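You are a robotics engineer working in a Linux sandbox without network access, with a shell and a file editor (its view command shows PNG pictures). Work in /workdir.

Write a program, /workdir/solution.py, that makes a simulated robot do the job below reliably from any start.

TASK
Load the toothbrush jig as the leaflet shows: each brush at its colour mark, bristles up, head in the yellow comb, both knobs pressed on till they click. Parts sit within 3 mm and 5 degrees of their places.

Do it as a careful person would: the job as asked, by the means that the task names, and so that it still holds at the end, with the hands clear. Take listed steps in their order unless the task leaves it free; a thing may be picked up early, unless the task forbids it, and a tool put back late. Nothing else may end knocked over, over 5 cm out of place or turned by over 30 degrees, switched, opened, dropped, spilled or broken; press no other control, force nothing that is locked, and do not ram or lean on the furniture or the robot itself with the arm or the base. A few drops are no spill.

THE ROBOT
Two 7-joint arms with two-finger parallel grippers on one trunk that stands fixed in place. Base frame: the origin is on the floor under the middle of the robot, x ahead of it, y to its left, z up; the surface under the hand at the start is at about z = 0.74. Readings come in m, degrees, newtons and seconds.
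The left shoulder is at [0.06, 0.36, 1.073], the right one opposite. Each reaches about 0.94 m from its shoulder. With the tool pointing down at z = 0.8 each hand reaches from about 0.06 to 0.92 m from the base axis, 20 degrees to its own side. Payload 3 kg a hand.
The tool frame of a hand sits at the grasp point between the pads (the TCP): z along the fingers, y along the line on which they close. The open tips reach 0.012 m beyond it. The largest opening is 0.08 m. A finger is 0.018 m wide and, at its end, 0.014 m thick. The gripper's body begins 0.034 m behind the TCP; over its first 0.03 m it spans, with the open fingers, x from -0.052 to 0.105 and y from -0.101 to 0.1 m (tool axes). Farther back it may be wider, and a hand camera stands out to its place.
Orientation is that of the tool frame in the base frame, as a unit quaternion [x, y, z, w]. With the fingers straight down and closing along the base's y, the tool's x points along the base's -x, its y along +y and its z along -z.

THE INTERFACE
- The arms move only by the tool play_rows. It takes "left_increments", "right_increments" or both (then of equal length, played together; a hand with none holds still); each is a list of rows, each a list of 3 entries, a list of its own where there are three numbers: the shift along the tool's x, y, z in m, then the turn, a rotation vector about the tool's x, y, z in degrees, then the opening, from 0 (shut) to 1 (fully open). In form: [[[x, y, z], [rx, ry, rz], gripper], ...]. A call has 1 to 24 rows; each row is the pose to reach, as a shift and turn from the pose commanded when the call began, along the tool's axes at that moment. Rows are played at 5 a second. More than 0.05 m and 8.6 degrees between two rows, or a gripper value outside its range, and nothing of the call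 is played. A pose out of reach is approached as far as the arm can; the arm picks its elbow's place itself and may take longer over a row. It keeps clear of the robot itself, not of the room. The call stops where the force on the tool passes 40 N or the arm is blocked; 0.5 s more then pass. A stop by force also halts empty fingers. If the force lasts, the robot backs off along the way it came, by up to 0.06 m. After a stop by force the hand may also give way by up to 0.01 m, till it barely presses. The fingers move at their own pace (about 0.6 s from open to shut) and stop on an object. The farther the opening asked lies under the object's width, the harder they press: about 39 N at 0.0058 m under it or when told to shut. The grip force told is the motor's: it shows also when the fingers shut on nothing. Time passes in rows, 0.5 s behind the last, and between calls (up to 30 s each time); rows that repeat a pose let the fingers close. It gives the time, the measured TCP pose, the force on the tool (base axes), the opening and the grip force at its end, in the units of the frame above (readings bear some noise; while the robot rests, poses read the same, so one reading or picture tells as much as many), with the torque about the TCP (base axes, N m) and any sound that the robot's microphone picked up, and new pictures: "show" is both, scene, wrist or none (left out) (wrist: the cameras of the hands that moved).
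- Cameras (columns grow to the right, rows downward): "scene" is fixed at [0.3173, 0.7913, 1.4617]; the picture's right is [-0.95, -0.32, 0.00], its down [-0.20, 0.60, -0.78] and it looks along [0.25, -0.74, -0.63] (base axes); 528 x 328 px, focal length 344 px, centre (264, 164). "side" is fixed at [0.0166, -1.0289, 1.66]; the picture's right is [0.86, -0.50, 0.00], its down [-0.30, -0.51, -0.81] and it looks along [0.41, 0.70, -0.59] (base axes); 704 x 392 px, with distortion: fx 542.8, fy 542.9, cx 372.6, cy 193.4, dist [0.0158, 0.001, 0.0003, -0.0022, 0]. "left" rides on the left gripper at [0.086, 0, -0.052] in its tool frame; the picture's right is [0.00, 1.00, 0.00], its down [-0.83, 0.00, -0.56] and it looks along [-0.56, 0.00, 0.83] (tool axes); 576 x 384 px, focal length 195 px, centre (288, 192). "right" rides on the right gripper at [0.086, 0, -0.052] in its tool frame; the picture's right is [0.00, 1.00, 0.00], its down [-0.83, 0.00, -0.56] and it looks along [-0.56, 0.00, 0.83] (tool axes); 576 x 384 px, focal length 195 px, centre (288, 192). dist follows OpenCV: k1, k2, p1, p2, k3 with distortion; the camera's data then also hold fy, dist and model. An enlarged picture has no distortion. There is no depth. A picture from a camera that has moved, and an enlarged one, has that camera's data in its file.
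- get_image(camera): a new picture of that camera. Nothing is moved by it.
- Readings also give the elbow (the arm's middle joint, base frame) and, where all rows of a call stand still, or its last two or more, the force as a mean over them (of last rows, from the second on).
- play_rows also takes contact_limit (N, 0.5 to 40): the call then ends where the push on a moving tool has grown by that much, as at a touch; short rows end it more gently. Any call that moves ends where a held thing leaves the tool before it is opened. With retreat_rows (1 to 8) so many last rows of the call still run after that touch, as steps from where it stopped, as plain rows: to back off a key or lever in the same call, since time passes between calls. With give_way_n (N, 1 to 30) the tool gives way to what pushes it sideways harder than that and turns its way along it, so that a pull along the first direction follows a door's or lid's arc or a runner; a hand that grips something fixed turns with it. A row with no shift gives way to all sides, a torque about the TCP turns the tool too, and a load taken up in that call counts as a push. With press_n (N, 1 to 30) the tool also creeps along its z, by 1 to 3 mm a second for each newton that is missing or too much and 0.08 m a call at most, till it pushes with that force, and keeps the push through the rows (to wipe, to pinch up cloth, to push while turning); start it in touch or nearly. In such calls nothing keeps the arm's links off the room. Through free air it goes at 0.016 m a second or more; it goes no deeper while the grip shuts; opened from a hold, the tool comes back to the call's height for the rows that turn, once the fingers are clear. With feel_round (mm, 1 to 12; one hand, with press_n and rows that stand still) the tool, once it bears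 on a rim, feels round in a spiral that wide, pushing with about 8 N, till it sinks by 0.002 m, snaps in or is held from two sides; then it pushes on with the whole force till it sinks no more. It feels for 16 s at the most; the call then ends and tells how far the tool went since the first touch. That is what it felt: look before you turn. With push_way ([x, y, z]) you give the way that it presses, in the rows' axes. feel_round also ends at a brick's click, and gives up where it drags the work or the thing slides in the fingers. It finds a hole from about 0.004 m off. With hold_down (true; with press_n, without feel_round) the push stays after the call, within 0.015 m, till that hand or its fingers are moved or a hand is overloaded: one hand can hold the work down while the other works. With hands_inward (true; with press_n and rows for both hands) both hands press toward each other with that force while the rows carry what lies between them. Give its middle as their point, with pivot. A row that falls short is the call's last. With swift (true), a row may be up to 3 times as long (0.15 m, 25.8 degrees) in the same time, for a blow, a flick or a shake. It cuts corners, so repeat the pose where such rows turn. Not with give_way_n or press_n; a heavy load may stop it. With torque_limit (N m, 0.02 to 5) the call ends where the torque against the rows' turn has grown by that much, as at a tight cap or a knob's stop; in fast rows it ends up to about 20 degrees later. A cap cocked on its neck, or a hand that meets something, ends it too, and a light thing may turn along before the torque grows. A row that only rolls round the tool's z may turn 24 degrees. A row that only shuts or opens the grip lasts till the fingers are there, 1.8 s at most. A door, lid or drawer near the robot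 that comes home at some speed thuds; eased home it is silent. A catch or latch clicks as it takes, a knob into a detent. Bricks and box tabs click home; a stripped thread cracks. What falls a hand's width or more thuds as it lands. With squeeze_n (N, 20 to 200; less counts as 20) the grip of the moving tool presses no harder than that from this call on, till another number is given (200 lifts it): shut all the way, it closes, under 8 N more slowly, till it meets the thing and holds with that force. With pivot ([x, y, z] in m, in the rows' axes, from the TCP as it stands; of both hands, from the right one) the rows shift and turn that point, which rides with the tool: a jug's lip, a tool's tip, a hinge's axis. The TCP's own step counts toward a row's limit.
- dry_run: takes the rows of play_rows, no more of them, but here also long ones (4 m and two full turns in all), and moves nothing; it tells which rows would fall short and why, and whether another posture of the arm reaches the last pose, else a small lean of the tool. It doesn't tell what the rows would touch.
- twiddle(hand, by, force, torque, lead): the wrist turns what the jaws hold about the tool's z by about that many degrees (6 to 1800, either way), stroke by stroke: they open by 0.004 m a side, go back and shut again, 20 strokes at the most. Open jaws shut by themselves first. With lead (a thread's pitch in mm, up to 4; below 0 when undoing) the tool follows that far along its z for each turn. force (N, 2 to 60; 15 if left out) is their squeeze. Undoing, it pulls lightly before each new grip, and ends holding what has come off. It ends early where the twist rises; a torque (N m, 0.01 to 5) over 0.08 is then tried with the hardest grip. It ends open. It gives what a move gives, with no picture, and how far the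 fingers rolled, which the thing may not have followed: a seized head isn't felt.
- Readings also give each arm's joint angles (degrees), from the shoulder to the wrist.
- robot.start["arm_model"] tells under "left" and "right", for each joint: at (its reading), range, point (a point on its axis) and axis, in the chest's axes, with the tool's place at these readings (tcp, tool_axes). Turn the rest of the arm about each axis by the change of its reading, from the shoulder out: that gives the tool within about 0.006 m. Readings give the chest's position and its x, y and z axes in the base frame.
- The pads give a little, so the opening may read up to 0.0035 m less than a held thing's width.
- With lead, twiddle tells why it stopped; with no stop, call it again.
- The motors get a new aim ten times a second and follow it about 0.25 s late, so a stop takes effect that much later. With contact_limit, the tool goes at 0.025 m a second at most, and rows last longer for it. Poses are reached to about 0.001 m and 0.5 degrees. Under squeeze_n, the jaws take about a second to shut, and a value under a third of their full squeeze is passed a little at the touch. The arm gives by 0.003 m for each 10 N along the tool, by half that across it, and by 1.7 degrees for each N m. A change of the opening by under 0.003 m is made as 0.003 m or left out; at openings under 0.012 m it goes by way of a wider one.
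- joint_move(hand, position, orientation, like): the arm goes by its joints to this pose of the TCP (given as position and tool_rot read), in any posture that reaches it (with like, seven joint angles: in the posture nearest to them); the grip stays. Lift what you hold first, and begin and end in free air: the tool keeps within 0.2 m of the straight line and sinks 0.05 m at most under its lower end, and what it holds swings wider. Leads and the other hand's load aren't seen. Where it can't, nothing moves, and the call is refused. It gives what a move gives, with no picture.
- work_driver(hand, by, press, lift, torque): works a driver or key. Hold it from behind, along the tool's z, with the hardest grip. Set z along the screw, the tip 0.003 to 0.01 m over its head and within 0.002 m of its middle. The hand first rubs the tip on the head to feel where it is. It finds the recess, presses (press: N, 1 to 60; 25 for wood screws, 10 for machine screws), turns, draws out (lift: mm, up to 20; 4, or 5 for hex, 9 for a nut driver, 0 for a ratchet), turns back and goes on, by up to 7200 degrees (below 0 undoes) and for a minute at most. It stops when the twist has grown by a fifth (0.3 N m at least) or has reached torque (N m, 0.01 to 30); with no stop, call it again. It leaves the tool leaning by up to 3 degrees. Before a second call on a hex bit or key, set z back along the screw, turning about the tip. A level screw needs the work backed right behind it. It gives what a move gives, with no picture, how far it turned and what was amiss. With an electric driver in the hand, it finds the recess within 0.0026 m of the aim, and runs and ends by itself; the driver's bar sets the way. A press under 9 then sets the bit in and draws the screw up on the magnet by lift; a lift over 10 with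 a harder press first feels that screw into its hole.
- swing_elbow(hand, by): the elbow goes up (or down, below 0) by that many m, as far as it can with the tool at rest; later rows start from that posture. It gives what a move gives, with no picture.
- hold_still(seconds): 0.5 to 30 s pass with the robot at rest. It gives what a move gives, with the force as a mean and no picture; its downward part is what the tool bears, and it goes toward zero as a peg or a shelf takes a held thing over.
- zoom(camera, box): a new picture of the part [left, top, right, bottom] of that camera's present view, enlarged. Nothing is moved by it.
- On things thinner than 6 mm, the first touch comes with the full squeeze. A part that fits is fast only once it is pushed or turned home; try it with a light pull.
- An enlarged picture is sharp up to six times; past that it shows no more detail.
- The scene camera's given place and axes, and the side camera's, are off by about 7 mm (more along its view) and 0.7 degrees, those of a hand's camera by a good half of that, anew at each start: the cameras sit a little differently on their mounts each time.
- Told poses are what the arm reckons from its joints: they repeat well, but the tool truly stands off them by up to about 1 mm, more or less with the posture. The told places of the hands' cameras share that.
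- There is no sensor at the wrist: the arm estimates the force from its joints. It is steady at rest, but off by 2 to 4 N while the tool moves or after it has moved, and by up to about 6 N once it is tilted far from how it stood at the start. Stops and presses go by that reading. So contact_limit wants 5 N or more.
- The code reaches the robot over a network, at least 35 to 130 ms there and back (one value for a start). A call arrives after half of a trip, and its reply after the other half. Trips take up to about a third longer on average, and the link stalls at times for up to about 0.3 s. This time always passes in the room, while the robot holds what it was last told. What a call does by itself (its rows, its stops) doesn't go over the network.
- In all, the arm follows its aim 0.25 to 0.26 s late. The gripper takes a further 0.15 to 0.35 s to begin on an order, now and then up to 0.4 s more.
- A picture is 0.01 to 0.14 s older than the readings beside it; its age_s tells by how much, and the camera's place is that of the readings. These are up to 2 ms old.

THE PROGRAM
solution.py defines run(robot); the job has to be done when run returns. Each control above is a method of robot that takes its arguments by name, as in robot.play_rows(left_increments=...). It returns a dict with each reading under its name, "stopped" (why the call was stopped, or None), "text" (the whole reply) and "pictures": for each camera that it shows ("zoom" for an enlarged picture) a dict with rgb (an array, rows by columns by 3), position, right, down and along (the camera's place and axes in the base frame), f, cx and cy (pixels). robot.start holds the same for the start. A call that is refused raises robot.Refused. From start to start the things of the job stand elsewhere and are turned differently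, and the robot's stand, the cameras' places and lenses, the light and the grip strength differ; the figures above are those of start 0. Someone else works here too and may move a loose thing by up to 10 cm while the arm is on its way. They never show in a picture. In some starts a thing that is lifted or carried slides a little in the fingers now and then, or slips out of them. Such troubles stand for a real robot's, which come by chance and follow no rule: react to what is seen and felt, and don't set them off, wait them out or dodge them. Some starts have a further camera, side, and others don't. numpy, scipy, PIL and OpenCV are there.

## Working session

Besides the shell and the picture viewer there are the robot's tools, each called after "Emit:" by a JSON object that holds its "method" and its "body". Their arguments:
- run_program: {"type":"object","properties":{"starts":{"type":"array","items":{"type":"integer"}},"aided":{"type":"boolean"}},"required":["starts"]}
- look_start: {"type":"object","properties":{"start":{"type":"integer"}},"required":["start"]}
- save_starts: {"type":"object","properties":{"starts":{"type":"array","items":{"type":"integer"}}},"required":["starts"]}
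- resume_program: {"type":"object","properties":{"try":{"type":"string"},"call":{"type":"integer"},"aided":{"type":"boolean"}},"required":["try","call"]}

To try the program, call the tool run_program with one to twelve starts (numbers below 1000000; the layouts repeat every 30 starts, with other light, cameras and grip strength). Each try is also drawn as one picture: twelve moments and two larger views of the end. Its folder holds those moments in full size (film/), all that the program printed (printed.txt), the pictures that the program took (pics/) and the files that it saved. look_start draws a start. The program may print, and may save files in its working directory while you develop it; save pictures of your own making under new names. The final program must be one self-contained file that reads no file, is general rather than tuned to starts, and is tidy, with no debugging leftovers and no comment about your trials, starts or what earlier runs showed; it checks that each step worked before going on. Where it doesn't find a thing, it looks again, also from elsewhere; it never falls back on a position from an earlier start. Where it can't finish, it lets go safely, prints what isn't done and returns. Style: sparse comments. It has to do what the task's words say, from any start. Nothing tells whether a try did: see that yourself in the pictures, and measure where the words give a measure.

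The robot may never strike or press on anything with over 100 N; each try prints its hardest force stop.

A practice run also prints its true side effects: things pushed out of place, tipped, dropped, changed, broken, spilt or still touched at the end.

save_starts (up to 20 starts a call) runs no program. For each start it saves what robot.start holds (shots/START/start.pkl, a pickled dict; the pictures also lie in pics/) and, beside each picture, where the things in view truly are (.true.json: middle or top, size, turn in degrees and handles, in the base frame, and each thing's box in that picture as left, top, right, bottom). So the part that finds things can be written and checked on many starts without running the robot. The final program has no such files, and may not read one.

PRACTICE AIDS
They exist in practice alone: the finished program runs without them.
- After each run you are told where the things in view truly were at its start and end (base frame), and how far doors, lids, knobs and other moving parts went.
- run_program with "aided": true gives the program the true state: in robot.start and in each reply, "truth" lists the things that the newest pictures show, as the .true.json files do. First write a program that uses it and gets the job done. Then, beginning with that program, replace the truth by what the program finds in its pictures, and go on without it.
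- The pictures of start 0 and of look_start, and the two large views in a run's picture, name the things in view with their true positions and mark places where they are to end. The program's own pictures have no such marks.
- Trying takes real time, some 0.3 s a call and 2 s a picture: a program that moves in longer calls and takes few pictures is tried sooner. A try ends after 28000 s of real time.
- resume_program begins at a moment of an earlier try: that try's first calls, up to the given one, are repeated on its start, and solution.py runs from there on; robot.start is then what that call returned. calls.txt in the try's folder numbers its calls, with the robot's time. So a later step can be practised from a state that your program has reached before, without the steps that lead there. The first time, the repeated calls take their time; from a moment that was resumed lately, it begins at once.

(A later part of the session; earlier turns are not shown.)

```bash
cd /workdir/dev && cat p6_job.py
```

```text
# ---------------------------------------------------------------- the job

HOVER = 55 * MM
TABLE_GUESS = 0.74


def in_place(seat, T):
    off = inv(seat) @ T
    return (np.abs(off[:3, 3]) < np.array((2.1, 2.1, 3.5)) * MM).all() and (np.abs(angles(off)) < 2).all()


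class Cell:
    """The two hands and what they know of the table."""

    def __init__(self, robot):
        self.hands = left, right = Hand(robot, "left"), Hand(robot, "right")
        left.other, right.other = right, left
        self.jig, self.marks, self.fixed, self.parts = None, [], [], []
        self.doubts = []  # places where something unseen was felt
        self.duds = []  # places that were looked at in vain

    @property
    def table(self):
        return self.jig[2, 3] - PLATE

    def seated(self, *sorts):
        return [part for part in self.parts if part.seat is not None and part.kind.sort in sorts]

    def loose(self, kind):
        return [part for part in self.parts if part.seat is None and part.kind.upright is kind]

    def propped(self, part):
        level_on_table = abs(part.T[2, 3] - self.table) < 2 * MM and abs(angles(part.T)[1]) < 1
        return not (level_on_table and part.kind in part.kind.upright.stances)

    def fallen(self, part):
        return part.kind is not part.kind.upright or self.propped(part)

    def things(self, *without):
        return [(part.T, part.kind.solid) for part in self.parts if part not in without]

    def room(self, *without):
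        brushes = [part for part in self.seated("brush") if part not in without]
        return Room(self.table, self.fixed + self.doubts + self.things(*without, *brushes)
                    + [(part.T, SEATED_BRUSH) for part in brushes])

    def rooms(self, part):
        """What is in the way of taking a part, and of seating it: the fingers fit between the brushes."""
        return self.room(part), self.room(part, *self.seated("brush"))

    def cover(self, *without):
        return Boxes([(self.jig, WALLS + POSTS)] + self.things(*without))

    # Moving about

    def park(self, hand):
        goal = tool_pose(0.62, 0.61 * hand.side, hand.shoulder[2] - 0.12)
        if norm((hand.tool - goal)[:3, 3]) > 0.02:
            rise = hand.within_reach(raised(hand.tool, np.clip(goal[2, 3] - 0.05 - hand.tool[2, 3], 0, 0.12)))
            self.carry(hand, rise, goal)
            hand.unwind()

    def make_way(self, hand):
        """Parks the other hand, and this one too if its shoulder has wound itself up."""
        self.park(hand.other)
        if abs(hand.joints[0]) > 90:
            self.park(hand)

    def carry(self, hand, *goals, **options):
        arrived = hand.move(*goals, **options)
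        hand.check_grip()
        if not arrived:
            raise Trouble(f"the {hand.name} hand was stopped on its way")

    def travel(self, hand, goal, gap=None):
        """Goes to a pose over whatever lies between, with the other hand out of the way."""
        self.make_way(hand)
        room, load = self.room(hand.part), hand.part and (hand.part.kind.boxes, inv(hand.hold))
        width = round(max(hand.gap, gap or 0), 3)
        ends = min(12 * MM, *(room.spare(T, width, load) - 0.5 * MM for T in (hand.tool, goal)))
        for height in self.table + np.array((0, 70, 85, 100, 120, 150, 200)) * MM:
            way = [raised(T, max(0.0, height - T[2, 3])) for T in (hand.tool, goal)]
            if all(room.spare(T, width, load) > ends for T in hand.path(way, 0.012)[len(hand.path(way[:1], 0.012)):]):
                break
        self.carry(hand, *way, goal, gap=gap)
        hand.unwind()

    # Looking

    def find_jig(self):
        hand = self.hands[0]
        self.make_way(hand)
        for x, y in ((0.58, 0.08), (0.62, -0.05), (0.6, 0.25), (0.48, 0.05)):
            self.carry(hand, tool_pose(x, y, TABLE_GUESS + 0.26), gap=OPEN)
            view = hand.look()
            jig = spot_jig([view], TABLE_GUESS + PLATE)
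            if jig is not None:
                sockets = [("not light", SOCKETS)]
                self.jig, agreement = fit([("light", PLATE_RIM)] + sockets, jig, [view], FLAT, None, (8, 4, 2))
                self.marks = read_marks([view], fit(sockets, self.jig, [view], SHIFTS, None, (4, 2))[0])
                note("jig", show(self.jig), agreement, self.marks)
                if agreement > 0.4:
                    return
        raise Lost("the jig was not found")

    def study(self, hand):
        """Calibrates a hand's camera on the jig."""
        s, (x, y, z), views = hand.side, self.jig[:3, 3], []
        self.make_way(hand)
        for extra in (0.0, 0.03):
            for T, ends in ((tool_pose(x - 0.01, y + 0.05 * s, z + 0.15), (1, -1)),
                            (tool_pose(x - 0.05, y + 0.05 * s, z + 0.13, 60 * s), (s,)),
                            (tool_pose(x - 0.08, y + 0.10 * s, z + 0.12, 0, -25), (s,)),
                            (tool_pose(x - 0.05, y + 0.14 * s, z + 0.14, -45 * s, 20), (s,)),
                            (tool_pose(x + 0.05, y + 0.13 * s, z + 0.14, -90 * s), (s, -s))):
                self.carry(hand, hand.within_reach(raised(T, extra)), gap=OPEN)
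                views += [hand.look(apply(self.jig, block((-125, 70), (60 * e, 185 * e), (0,)))) for e in ends]
            hand.jig, agreement = calibrate(hand, views, self.jig, jig_outline(self.marks))
            note(hand.name, show(hand.jig), agreement, show(hand.mount))
            if agreement > 0.7:
                hand.doubt = 1.5 * MM
                return views
        raise Lost(f"the {hand.name} camera could not be calibrated")

    def overview(self, hand, shift=0.0):
        """Views of a hand's side of the table."""
        s, (x, y, z), views = hand.side, self.jig[:3, 3] + (shift, shift * hand.side, shift), []
        self.make_way(hand)
        for T in (tool_pose(x + 0.05, y + 0.13 * s, z + 0.14, -90 * s), tool_pose(x + 0.06, y + 0.28 * s, z + 0.25),
                  tool_pose(x - 0.11, y + 0.32 * s, z + 0.25), tool_pose(x - 0.24, y + 0.2 * s, z + 0.25, 0, 14)):
            T = hand.within_reach(T)
            self.carry(hand, hand.within_reach(raised(hand.tool, max(0.0, z + 0.13 - hand.tool[2, 3]))), T, gap=OPEN)
            views.append(hand.look())
        return views

    def missing(self, kind):
        return sum(wanted is kind for wanted, _ in self.steps()) - sum(part.kind.upright is kind for part in self.parts)

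    def failures(self, line):
        return sum(norm((line - dud)[:2, 3]) < 0.03 for dud in self.duds)

    def take_stock(self, views, before):
        """Finds the loose parts; one that has moved since before may have tumbled, and gets a closer look."""
        self.parts = [part for part in self.parts if part.seat is not None]
        area = (0.6, self.jig[1, 3]), (0.44, 0.72)
        top, kinds = TopView(views, *area, self.cover()), (*COMBS.values(), BAR, *BRUSHES.values(), KNOB)
        for kind in filter(self.missing, kinds):
            self.parts += [Part(kind, T) for T in
                           detect(top, kind, self.missing(kind), self.table, [(self.jig, JIG_SOLID)] + self.things())]
        for part in [part for part in self.parts if before and part.seat is None]:
            if not any(old.kind is part.kind and norm((old.T - part.T)[:3, 3]) < 4 * MM for old in before):
                self.parts.remove(part)
                if not self.examine(part.kind, part.line) and not self.failures(part.line):
                    self.parts.append(part)
        for kind in filter(self.missing, kinds):
            lines = [old.line for old in before if old.kind.upright is kind and old.seat is None
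                     and self.fallen(old) and old.T[2, 3] < self.table + 42 * MM]
            lines += rummage(kind, self.single_out(kind, views), *area, self.table)
            for i in np.argsort([i + 4 * self.failures(line) for i, line in enumerate(lines)])[:3]:
                if self.missing(kind) and not self.examine(kind, lines[i]):
                    self.duds.append(lines[i])
        return not any(map(self.missing, kinds))

    def survey(self, views=None):
        before, self.doubts = self.parts, []
        views = views or [view for hand in self.hands for view in self.overview(hand)]
        if not self.take_stock(views, before):
            more = [view for hand in self.hands[::-1] for view in self.overview(hand, 0.06)]
            self.take_stock(more + views, self.parts)

    def single_out(self, kind, views):
        alike = (kind.colour, "blue") if kind.colour == "white" else (kind.colour,)
        known = [(part.T, part.kind.solid) for part in self.parts if part.kind.colour in alike]
        for view in views:
            view.single_out(kind.colour, known + self.fixed[1:] + [(self.jig, WALLS + [mark(y, -1) for y in SLOTS])])
        return views

    def nearer_hand(self, T):
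        left, right = self.hands
        return right if T[1, 3] < self.jig[1, 3] / 2 else left

    def look_from(self, hand, tool, points=None):
        tool = hand.within_reach(tool)
        while self.room().spare(tool, OPEN) < 10 * MM:
            tool = hand.within_reach(pose(-0.01, 0, 0.01) @ tool)
        self.travel(hand, tool, OPEN)
        return hand.look(points)

    def examine(self, kind, line, looks=2):
        """Looks from all round at what lies along a line, and notes it if it is a part of this kind."""
        hand, reach = self.nearer_hand(line), kind.half / MM + 25
        points = apply(line, block((-reach, reach), (-30, 30), (-20, 30)))
        height = self.table + 0.1 + 0.4 * kind.half
        tools = [tool_pose(*line[:2, 3], height, angles(line)[0] + yaw) for yaw in (0, 90, 180, 270)]
        tools = sorted((T for T in tools if hand.spare_turn(T) > 16), key=lambda T: hand.split(T)[3])
        views = [self.look_from(hand, T, points) for T in tools]
        line = trace(kind, line, self.single_out(kind, views))
        note("trace", show(line))
        stance, T, agreement = recognise(kind, line, views, hand.jig[2, 3] - PLATE, self.cover())
        if 0.3 < agreement < 0.56 and looks > 1:
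            return self.examine(kind, Part(stance, T).line, looks - 1)
        known = [part for part in self.parts if part.kind.upright is kind]
        if agreement < 0.56 or any(norm((part.T - T)[:3, 3]) < 10 * MM for part in known):
            return False
        if kind is KNOB:
            stance, T = self.find_bore(hand, stance, T)
        note("examine", kind.name, show(stance.stance)[3:], agreement, show(T))
        self.parts.append(Part(stance, T, examined=True))
        return True

    def find_bore(self, hand, stance, T):
        """Looks at one end of a knob from close by; gives the way in which it lies, and its pose."""
        yaw = 0
        if stance is LYING_KNOB:
            T = min(T, T @ pose(yaw=180), key=lambda S: abs(wrap(angles(S)[0] - hand.bearing(S) + 45 * hand.side)))
            yaw = angles(T)[0]
        points = apply(T, block((-20, 20), (-20, 20), (0, 20)))
        view = self.look_from(hand, tool_pose(*T[:2, 3], T[2, 3] + 0.07, yaw), points)
        T, _ = fit(stance.outline, T, [view], ROUND, None, (3, 1.5))
        if stance is LYING_KNOB and not hollow(T @ stance.stance, view):
            return stance, T @ pose(yaw=180)
        if stance is KNOB and hollow(raised(T, KNOB.top), view):
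            return UPTURNED_KNOB, T
        return stance, T

    def seek(self, part):
        """Looks for a part round the place where it is expected."""
        self.parts.remove(part)
        kind, (x, y) = part.kind.upright, part.T[:2, 3]
        view = self.look_from(self.nearer_hand(part.T), tool_pose(x - 0.03, y, self.table + 0.22))
        lines = rummage(kind, self.single_out(kind, [view]), (x, y), (kind.half + 0.1,) * 2, self.table)
        if not any(self.examine(kind, line) for line in lines[:2]):
            raise Trouble(f"the {kind.name} is not where it should be")

    def prepare(self):
        self.find_jig()
        close, views = [], []
        for hand in self.hands:
            close += self.study(hand)
            self.marks = read_marks(close, hand.jig)
            note(self.marks)
            views += self.overview(hand)
        self.jig = self.hands[0].jig.copy()
        self.jig[:3, 3] = np.mean([hand.jig[:3, 3] for hand in self.hands], 0)
        self.fixed = [(self.jig, JIG_SOLID)]
        leaflet = spot_leaflet(views, self.jig)
        if leaflet is None:
            leaflet = spot_leaflet(views + self.overview(self.hands[1], 0.06), self.jig)
        if leaflet is not None:
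            self.fixed.append((leaflet @ LEAFLET_LEAN, LEAFLET))
        with contextlib.suppress(Trouble):
            self.survey(views)

    def sight(self, hand, part, tool, gap):
        """Goes over a loose part and measures it from close by; the bar is also seen from over a hole."""
        views, over = [], raised(tool, HOVER)
        if part.kind is BAR:
            way = part.T[:3, 0] * np.sign(part.T[:3, 0] @ tool[:3, 0])
            for T in (pose(*way * shift) @ over for shift in (0.11, 0.08, -0.13, -0.09)):
                if not views and self.room().approach(hand, T, gap) >= 0:
                    self.travel(hand, T, gap)
                    views.append(hand.look(apply(part.T, BAR.corners)))
        self.travel(hand, over, gap)
        views.append(hand.look(apply(part.T, part.kind.corners)))
        if not self.propped(part):
            part.T[2, 3] = hand.jig[2, 3] - PLATE
        freedom = ROUND if part.kind.sort == "knob" else FLAT
        T, agreement = fit(part.kind.outline, part.T, views, freedom, self.cover(part), (10, 5, 2.5, 1.2))
        note("sight", part.kind.name, round(agreement, 2), show(T), show(inv(part.T) @ T))
        if agreement < (0.45 if part.examined else 0.6):
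            self.parts.remove(part)
            self.duds.append(part.line)
            raise Trouble(f"the {part.kind.name} is not where it was")
        part.T = T

    def gauge(self, hand, least=0.0, helper=None):
        """Measures how the part sits in the hand, as far as the cameras can tell; gives the hand's view."""
        kind, T = hand.part.kind, hand.tool @ inv(hand.hold)
        views = [hand.look()]
        if helper:
            views.append(helper.look())
            views[1].own += views[0].own
        if kind.sort != "knob":
            S, agreement = fit_held(kind, T, views)
            note("gauge", kind.name, round(agreement, 2), show(inv(T) @ S))
            if agreement < least:
                raise Trouble(f"the {kind.name} sits badly in the fingers")
            if agreement > 0.4:
                T, hand.hold = S, inv(S) @ hand.tool
        views[0].own.append((T, kind.solid))
        return views[0]

    def aim(self, hand, local, height, offset=None):
        """Measures the jig and the held part from this posture; gives the part's seat."""
        views = []
        if offset is not None:
            self.travel(hand, hand.within_reach(pose(*offset) @ raised(hand.jig @ local @ hand.hold, height)))
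            views.append(self.gauge(hand))
        self.travel(hand, raised(hand.jig @ local @ hand.hold, height))
        views.append(self.gauge(hand, 0.5))
        combs = self.seated("comb") if hand.part.kind.sort == "brush" else []
        outline = jig_outline(self.marks) + [(shade, [apply(comb.seat, piece) for piece in pieces])
                                             for comb in combs for shade, pieces in comb.kind.outline[:1]]
        freedom = FLAT if offset is None else SHIFTS
        jig, agreement = fit(outline, hand.jig, views, freedom, self.cover(hand.part, *combs), (2.5, 1.2))
        note("aim", round(agreement, 2), show(inv(hand.jig) @ jig))
        return (jig if agreement > 0.5 else hand.jig) @ local

    def check(self, part, least):
        """Whether a part lies in its seat, as the hand that put it there sees it."""
        view = part.placer.look(apply(part.T, part.kind.corners))
        T, part.agreement = fit_level(part.kind.outline, part.T, [view], freedom=measurable(part.kind, FLAT))
        note("check", part.kind.name, round(part.agreement, 2), show(inv(part.T) @ T))
        if part.agreement > least and in_place(part.T, T):
            return True
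        part.seat = None
        if part.agreement <= least:
            raise Trouble(f"the {part.kind.name} does not lie as it was put")
        part.T = T
        return False

    # Handling

    def pick(self, hand, part, grasp):
        self.sight(hand, part, part.T @ grasp.approach, grasp.gap + 0.02)
        self.take(hand, part, grasp.approach, grasp.hold, grasp.gap)

    def take(self, hand, part, approach, hold, gap):
        goal = part.T @ approach
        self.carry(hand, raised(goal, part.kind.top + 4 * MM), gap=gap)
        if hand.touch(goal, 7) and hand.tool[2, 3] > goal[2, 3] + 2.5 * MM:
            raise Trouble(f"the fingers met something beside the {part.kind.name}")
        hand.grip(0.0)
        if not 0.4 * part.kind.width < hand.gap < part.kind.width + 5 * MM:
            raise Trouble(f"the {part.kind.name} was not gripped")
        x, _, z = apply(inv(goal), hand.tool[:3, 3])
        hand.part, hand.hold = part, hold @ pose(x, 0, z)
        self.carry(hand, raised(hand.tool, 0.04), stride=0.015)

    def lower(self, hand, T, height):
        """Lowers the held part from this height until it touches; gives how far it stays above T."""
        self.carry(hand, raised(T @ hand.hold, height), stride=0.015)
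        hand.touch(raised(T @ hand.hold, -1.5 * MM))
        return hand.height(T)

    def wiggle(self, hand, seat, along, across):
        """Feels for the seat along a small rectangle, with a light push."""
        loop = [(1, -1), (1, -1 / 3), (1, 1 / 3), (1, 1), (-1, 1), (-1, 1 / 3), (-1, -1 / 3), (-1, -1)]
        hand.press(4, [seat[:3, :3] @ (x * along * MM, y * across * MM, 0) for x, y in loop * 2 + [(0, 0)] * 3])
        return hand.height(seat)

    def release(self, hand, T, slack=5 * MM):
        hand.part.T, hand.part = T, None
        hand.grip(hand.gap + 2 * slack)
        self.carry(hand, raised(hand.tool, 0.025), stride=0.012)
        self.carry(hand, raised(hand.tool, HOVER - 0.025), gap=0.045)

    def put_down(self, hand, T):
        self.gauge(hand)
        self.travel(hand, raised(T @ hand.hold, 0.04))
        self.gauge(hand)
        if self.lower(hand, T, 14 * MM) > (7 + 4 * len(self.doubts)) * MM:
            self.doubts.append((T, hand.part.kind.solid))
            raise Trouble(f"something lies under the {hand.part.kind.name}")
        self.release(hand, T)

    def drag(self, hand, part, tool, shift):
        local = inv(part.T) @ tool
        self.sight(hand, part, tool, 0.04)
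        tool = part.T @ local
        self.carry(hand, raised(tool, 8 * MM), gap=0.0)
        hand.touch(raised(tool, -4 * MM))
        hand.press(5, [(0, 0, 0)] * 3 + list(np.linspace((0, 0, 0), shift, int(norm(shift) / (6 * MM)) + 2)))
        self.carry(hand, raised(hand.tool, HOVER), gap=0.05)
        part.T = pose(*shift * 0.9) @ part.T
        self.seek(part)

    def hand_over(self, part, giver, first, give, taker, second):
        """One hand takes the part across its sides from the other, and lays it down."""
        righted = part.kind.righted
        across = part.kind.stance @ inv(righted.stance) @ second.hold
        self.pick(giver, part, first)
        self.carry(giver, giver.within_reach(raised(giver.tool, give[2, 3] - giver.tool[2, 3])), give)
        self.carry(taker, give @ inv(giver.hold) @ across @ pose(z=-0.1), gap=0.06)
        self.gauge(giver, 0.4, taker)
        take = giver.tool @ inv(giver.hold) @ across
        self.carry(taker, take @ pose(z=-0.08), gap=righted.width + 0.022)
        self.carry(taker, take @ pose(z=-0.035), stride=0.02)
        if not taker.touch(take, 8):
            taker.grip(0.0)
        if not 0.4 * righted.width < taker.gap < righted.width + 8 * MM:
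            taker.move(take, gap=0.04)
            taker.move(take @ pose(z=-0.12))
            raise Trouble(f"the {taker.name} hand did not get the {righted.name}")
        giver.grip(giver.gap + 0.02)
        giver.part, taker.part, taker.hold, part.kind = None, part, second.hold, righted
        self.carry(giver, giver.tool @ pose(z=-0.12), stride=0.02)
        self.lay_aside(taker)
        self.seek(part)

    def lay_aside(self, hand):
        part, seat = hand.part, self.jig @ self.open_steps()[0][1]
        part.T = hand.tool @ inv(hand.hold)
        stop = plan_stop(self.hands, *self.rooms(part), part, seat, hand, hand.hold)
        if stop is None:
            raise Lost(f"there is no room to lay the {part.kind.name} down")
        self.put_down(hand, stop)

    def tilt(self, part, hand, grasp, hold, stop):
        """Sets a knob down so far tipped over that it settles on its next face."""
        self.pick(hand, part, grasp)
        hand.hold = hold
        self.put_down(hand, stop)
        self.seek(part)

    def insert(self, hand, local):
        """Lowers the held part into its seat and lets go; tells whether it went in."""
        kind, back = hand.part.kind, (hand.jig @ local @ hand.hold)[:3, 0]
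        if kind is KNOB:
            seat = self.aim(hand, local, 24 * MM, (0, 0, 0.04))
            if self.lower(hand, seat, 18 * MM) > 7 * MM:
                hand.press(8, feel_round=4)
            home = hand.height(seat) < 7 * MM
        elif kind is BAR:
            seat = self.aim(hand, local, 36 * MM, back * 0.11 + (0, 0, 0.025))
            home = self.lower(hand, seat, 29 * MM) < 5 * MM
            for along in (0.7, 2, 3.2):
                home = home or self.wiggle(hand, seat, along, 2) < 5 * MM
        elif kind.sort == "comb":
            seat = self.aim(hand, local, 16 * MM, back * 0.09 + hand.jig[:3, :3] @ (-0.8 * local[0, 3], 0, 0.052))
            home = self.lower(hand, seat, 11 * MM) < 1.8 * MM
            for size in (1.3, 1.8, 2.5):
                home = home or self.wiggle(hand, seat, size, 1.5 * size) < 2.2 * MM
        else:
            seat = self.aim(hand, local, 22 * MM)
            home = self.lower(hand, seat, 13 * MM) < 2.5 * MM
        if home:
            self.release(hand, seat, 1.8 * MM if kind.sort == "brush" else 4 * MM)
        else:
            self.carry(hand, raised(hand.tool, 0.025), stride=0.012)
        return home

    def click(self, hand, knob, clicks):
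        """Presses a knob on with the shut fingertips."""
        yaw = hand.split(hand.tool)[3]
        top = tool_pose(*apply(knob.T, (0, 0, KNOB.top + 12 * MM)), yaw)
        self.carry(hand, raised(top, 0.03), gap=0.0)
        self.carry(hand, raised(top, 7 * MM), stride=0.012)
        hand.touch(raised(top, -2 * MM))
        for force in (18, 25, 30):
            if hand.clicks == clicks:
                hand.press(force)
        self.carry(hand, raised(top, 0.02), stride=0.01)
        self.carry(hand, raised(top, 0.04), gap=0.045)
        if hand.clicks == clicks:
            raise Trouble("the knob did not click")

    def fit_in(self, hand, part, local):
        """Seats the held part, and takes it up again while it lies askew."""
        clicks = hand.clicks
        for again in range(3):
            if again:
                self.take_back(part)
            if not (self.insert(hand, local) or self.insert(hand, local)):
                raise Trouble(f"the {part.kind.name} did not go in")
            part.placer, part.hold = hand, hand.hold
            if part.kind is KNOB:
                self.click(hand, part, clicks)
            if part.kind is KNOB or self.check(part, 0.55):
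                part.seat, self.duds = local, []
                return
        raise Trouble(f"the {part.kind.name} stays askew in its seat")

    def take_back(self, part):
        hand, hold, gap = part.placer, part.hold, part.kind.width + 4 * MM
        if part.kind.sort == "brush":
            neck = neck_grasp(part.kind, 0)
            if hand.reaches(part.T @ neck.hold):
                hold, gap = neck.hold, neck.gap
                self.travel(hand, raised(part.T @ hold, 0.04), gap)
        self.take(hand, part, hold, hold, gap)

    def inspect(self):
        """Looks at each seated brush again, and seats those anew that have been knocked."""
        for part in sorted(self.seated("brush"), key=lambda part: part.placer.name):
            local = part.seat
            self.travel(part.placer, raised(part.T @ part.hold, HOVER), 0.045)
            if not self.check(part, np.clip(0.66, part.agreement - 0.2, part.agreement - 0.1)):
                self.take_back(part)
                self.fit_in(part.placer, part, local)

    def advance(self, kind, seat):
        """Seats a part of this kind, or rights one, or brings one to where it can be taken."""
        parts = self.loose(kind)
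        parts.sort(key=lambda part: norm((part.T - seat)[:3, 3]) if kind is KNOB else -part.T[1, 3])
        if not parts:
            raise Trouble(f"no {kind.name} is in sight")
        fallen = [part for part in parts if self.fallen(part)]
        for part in fallen:
            plan = not self.propped(part) and plan_righting(self.hands, *self.rooms(part), part, seat)
            if plan:
                note("tilt" if kind is KNOB else "handover", kind.name)
                (self.tilt if kind is KNOB else self.hand_over)(part, *plan)
                return
        for part in [] if fallen else parts:
            plan = plan_direct(self.hands, *self.rooms(part), part, seat)
            if plan:
                _, hand, grasp, target = plan
                note("direct", part.kind.name, hand.name, grasp.along, grasp.pitch, grasp.roll, grasp.gap)
                self.pick(hand, part, grasp)
                self.fit_in(hand, part, inv(self.jig) @ target)
                return
        for part in fallen or parts:
            plan = plan_relay(self.hands, *self.rooms(part), part, seat)
            if plan:
                hand, grasp, stop = plan
                note("relay", part.kind.name, hand.name, grasp.along, grasp.pitch, grasp.roll, grasp.skew, grasp.gap, show(stop))
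                self.pick(hand, part, grasp)
                self.put_down(hand, stop)
                if fallen or grasp.skew:
                    self.seek(part)
                return
        for part in fallen or parts:
            plan = plan_drag(self.hands, self.room(part), part)
            if plan:
                hand, tool, shift = plan
                note("drag", part.kind.name, hand.name, show(tool), shift)
                self.drag(hand, part, tool, shift)
                return
        raise Trouble(f"no {kind.name} is within reach")

    def free(self, hand):
        """Lays down what a hand holds, or takes the empty hand off the work."""
        if hand.part:
            hand.move(raised(hand.tool, 0.04), stride=0.015)
            hand.check_grip()
            self.lay_aside(hand)
        elif hand.tool[2, 3] < TABLE_GUESS + 0.1:
            hand.grip(hand.gap + 4 * MM)
            hand.move(raised(hand.tool, HOVER), stride=0.015)

    def clear(self):
        for hand in sorted(self.hands, key=lambda hand: hand.part is not None):
            self.free(hand)

    def steps(self):
        yield from ((COMBS[colour], pose(COMB_X[colour] * MM, yaw=90)) for colour in COMBS)
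        yield from ((BRUSHES[colour], pose(0, y * MM, COMB_FLOOR * MM)) for colour, y in zip(self.marks, SLOTS))
        yield BAR, pose(POST_X * MM, 0, SHOULDER * MM, 90)
        yield from ((KNOB, pose(POST_X * MM, y * MM, SHOULDER * MM + BAR.top)) for y in (POST_Y, -POST_Y))

    def open_steps(self):
        seats = [part.seat[:3, 3] for part in self.parts if part.seat is not None]
        return [(kind, local) for kind, local in self.steps() if all(norm(seat - local[:3, 3]) > MM for seat in seats)]

    def work(self):
        troubles, surveyed, inspected, tries = 0, 0, None, collections.Counter()
        while steps := self.open_steps():
            tries[len(steps)] += 1 + (surveyed < troubles)
            TAG[0] = steps[0][0].name
            if tries[len(steps)] > 24:
                raise Lost(f"the {steps[0][0].name} could not be seated")
            try:
                if surveyed < troubles:
                    self.clear()
                    self.survey()
                    surveyed = troubles
                fallen = [(kind, local) for kind, local in steps if any(map(self.fallen, self.loose(kind)))]
                kind, local = (fallen or steps)[0]
                if not fallen and kind is not KNOB and inspected != (troubles, kind is BAR):
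                    self.inspect()
                    inspected = troubles, kind is BAR
                self.advance(kind, self.jig @ local)
            except Trouble as trouble:
                print(f"Looking again: {trouble}.")
                troubles += 1

    def leave(self):
        """Sets down whatever a hand still holds and parks both."""
        for hand in self.hands:
            with contextlib.suppress(Trouble, Lost, hand.robot.Refused):
                self.free(hand)
            with contextlib.suppress(Trouble, hand.robot.Refused):
                if hand.part:
                    hand.touch(raised(hand.tool, self.table - hand.tool[2, 3]))
                    self.release(hand, hand.tool @ inv(hand.hold))
                self.park(hand)


def run(robot):
    cell = Cell(robot)
    try:
        cell.prepare()
        EXTRA.update({h.name: (h.jig, h.mount) for h in cell.hands})
        cell.work()
        print("The jig is loaded.")
    except Exception as reason:
        left = ", ".join(kind.name for kind, _ in cell.open_steps()) if cell.parts else "all parts"
        print(f"Giving up: {reason}. Not loaded: {left}.")
    cell.leave()
```

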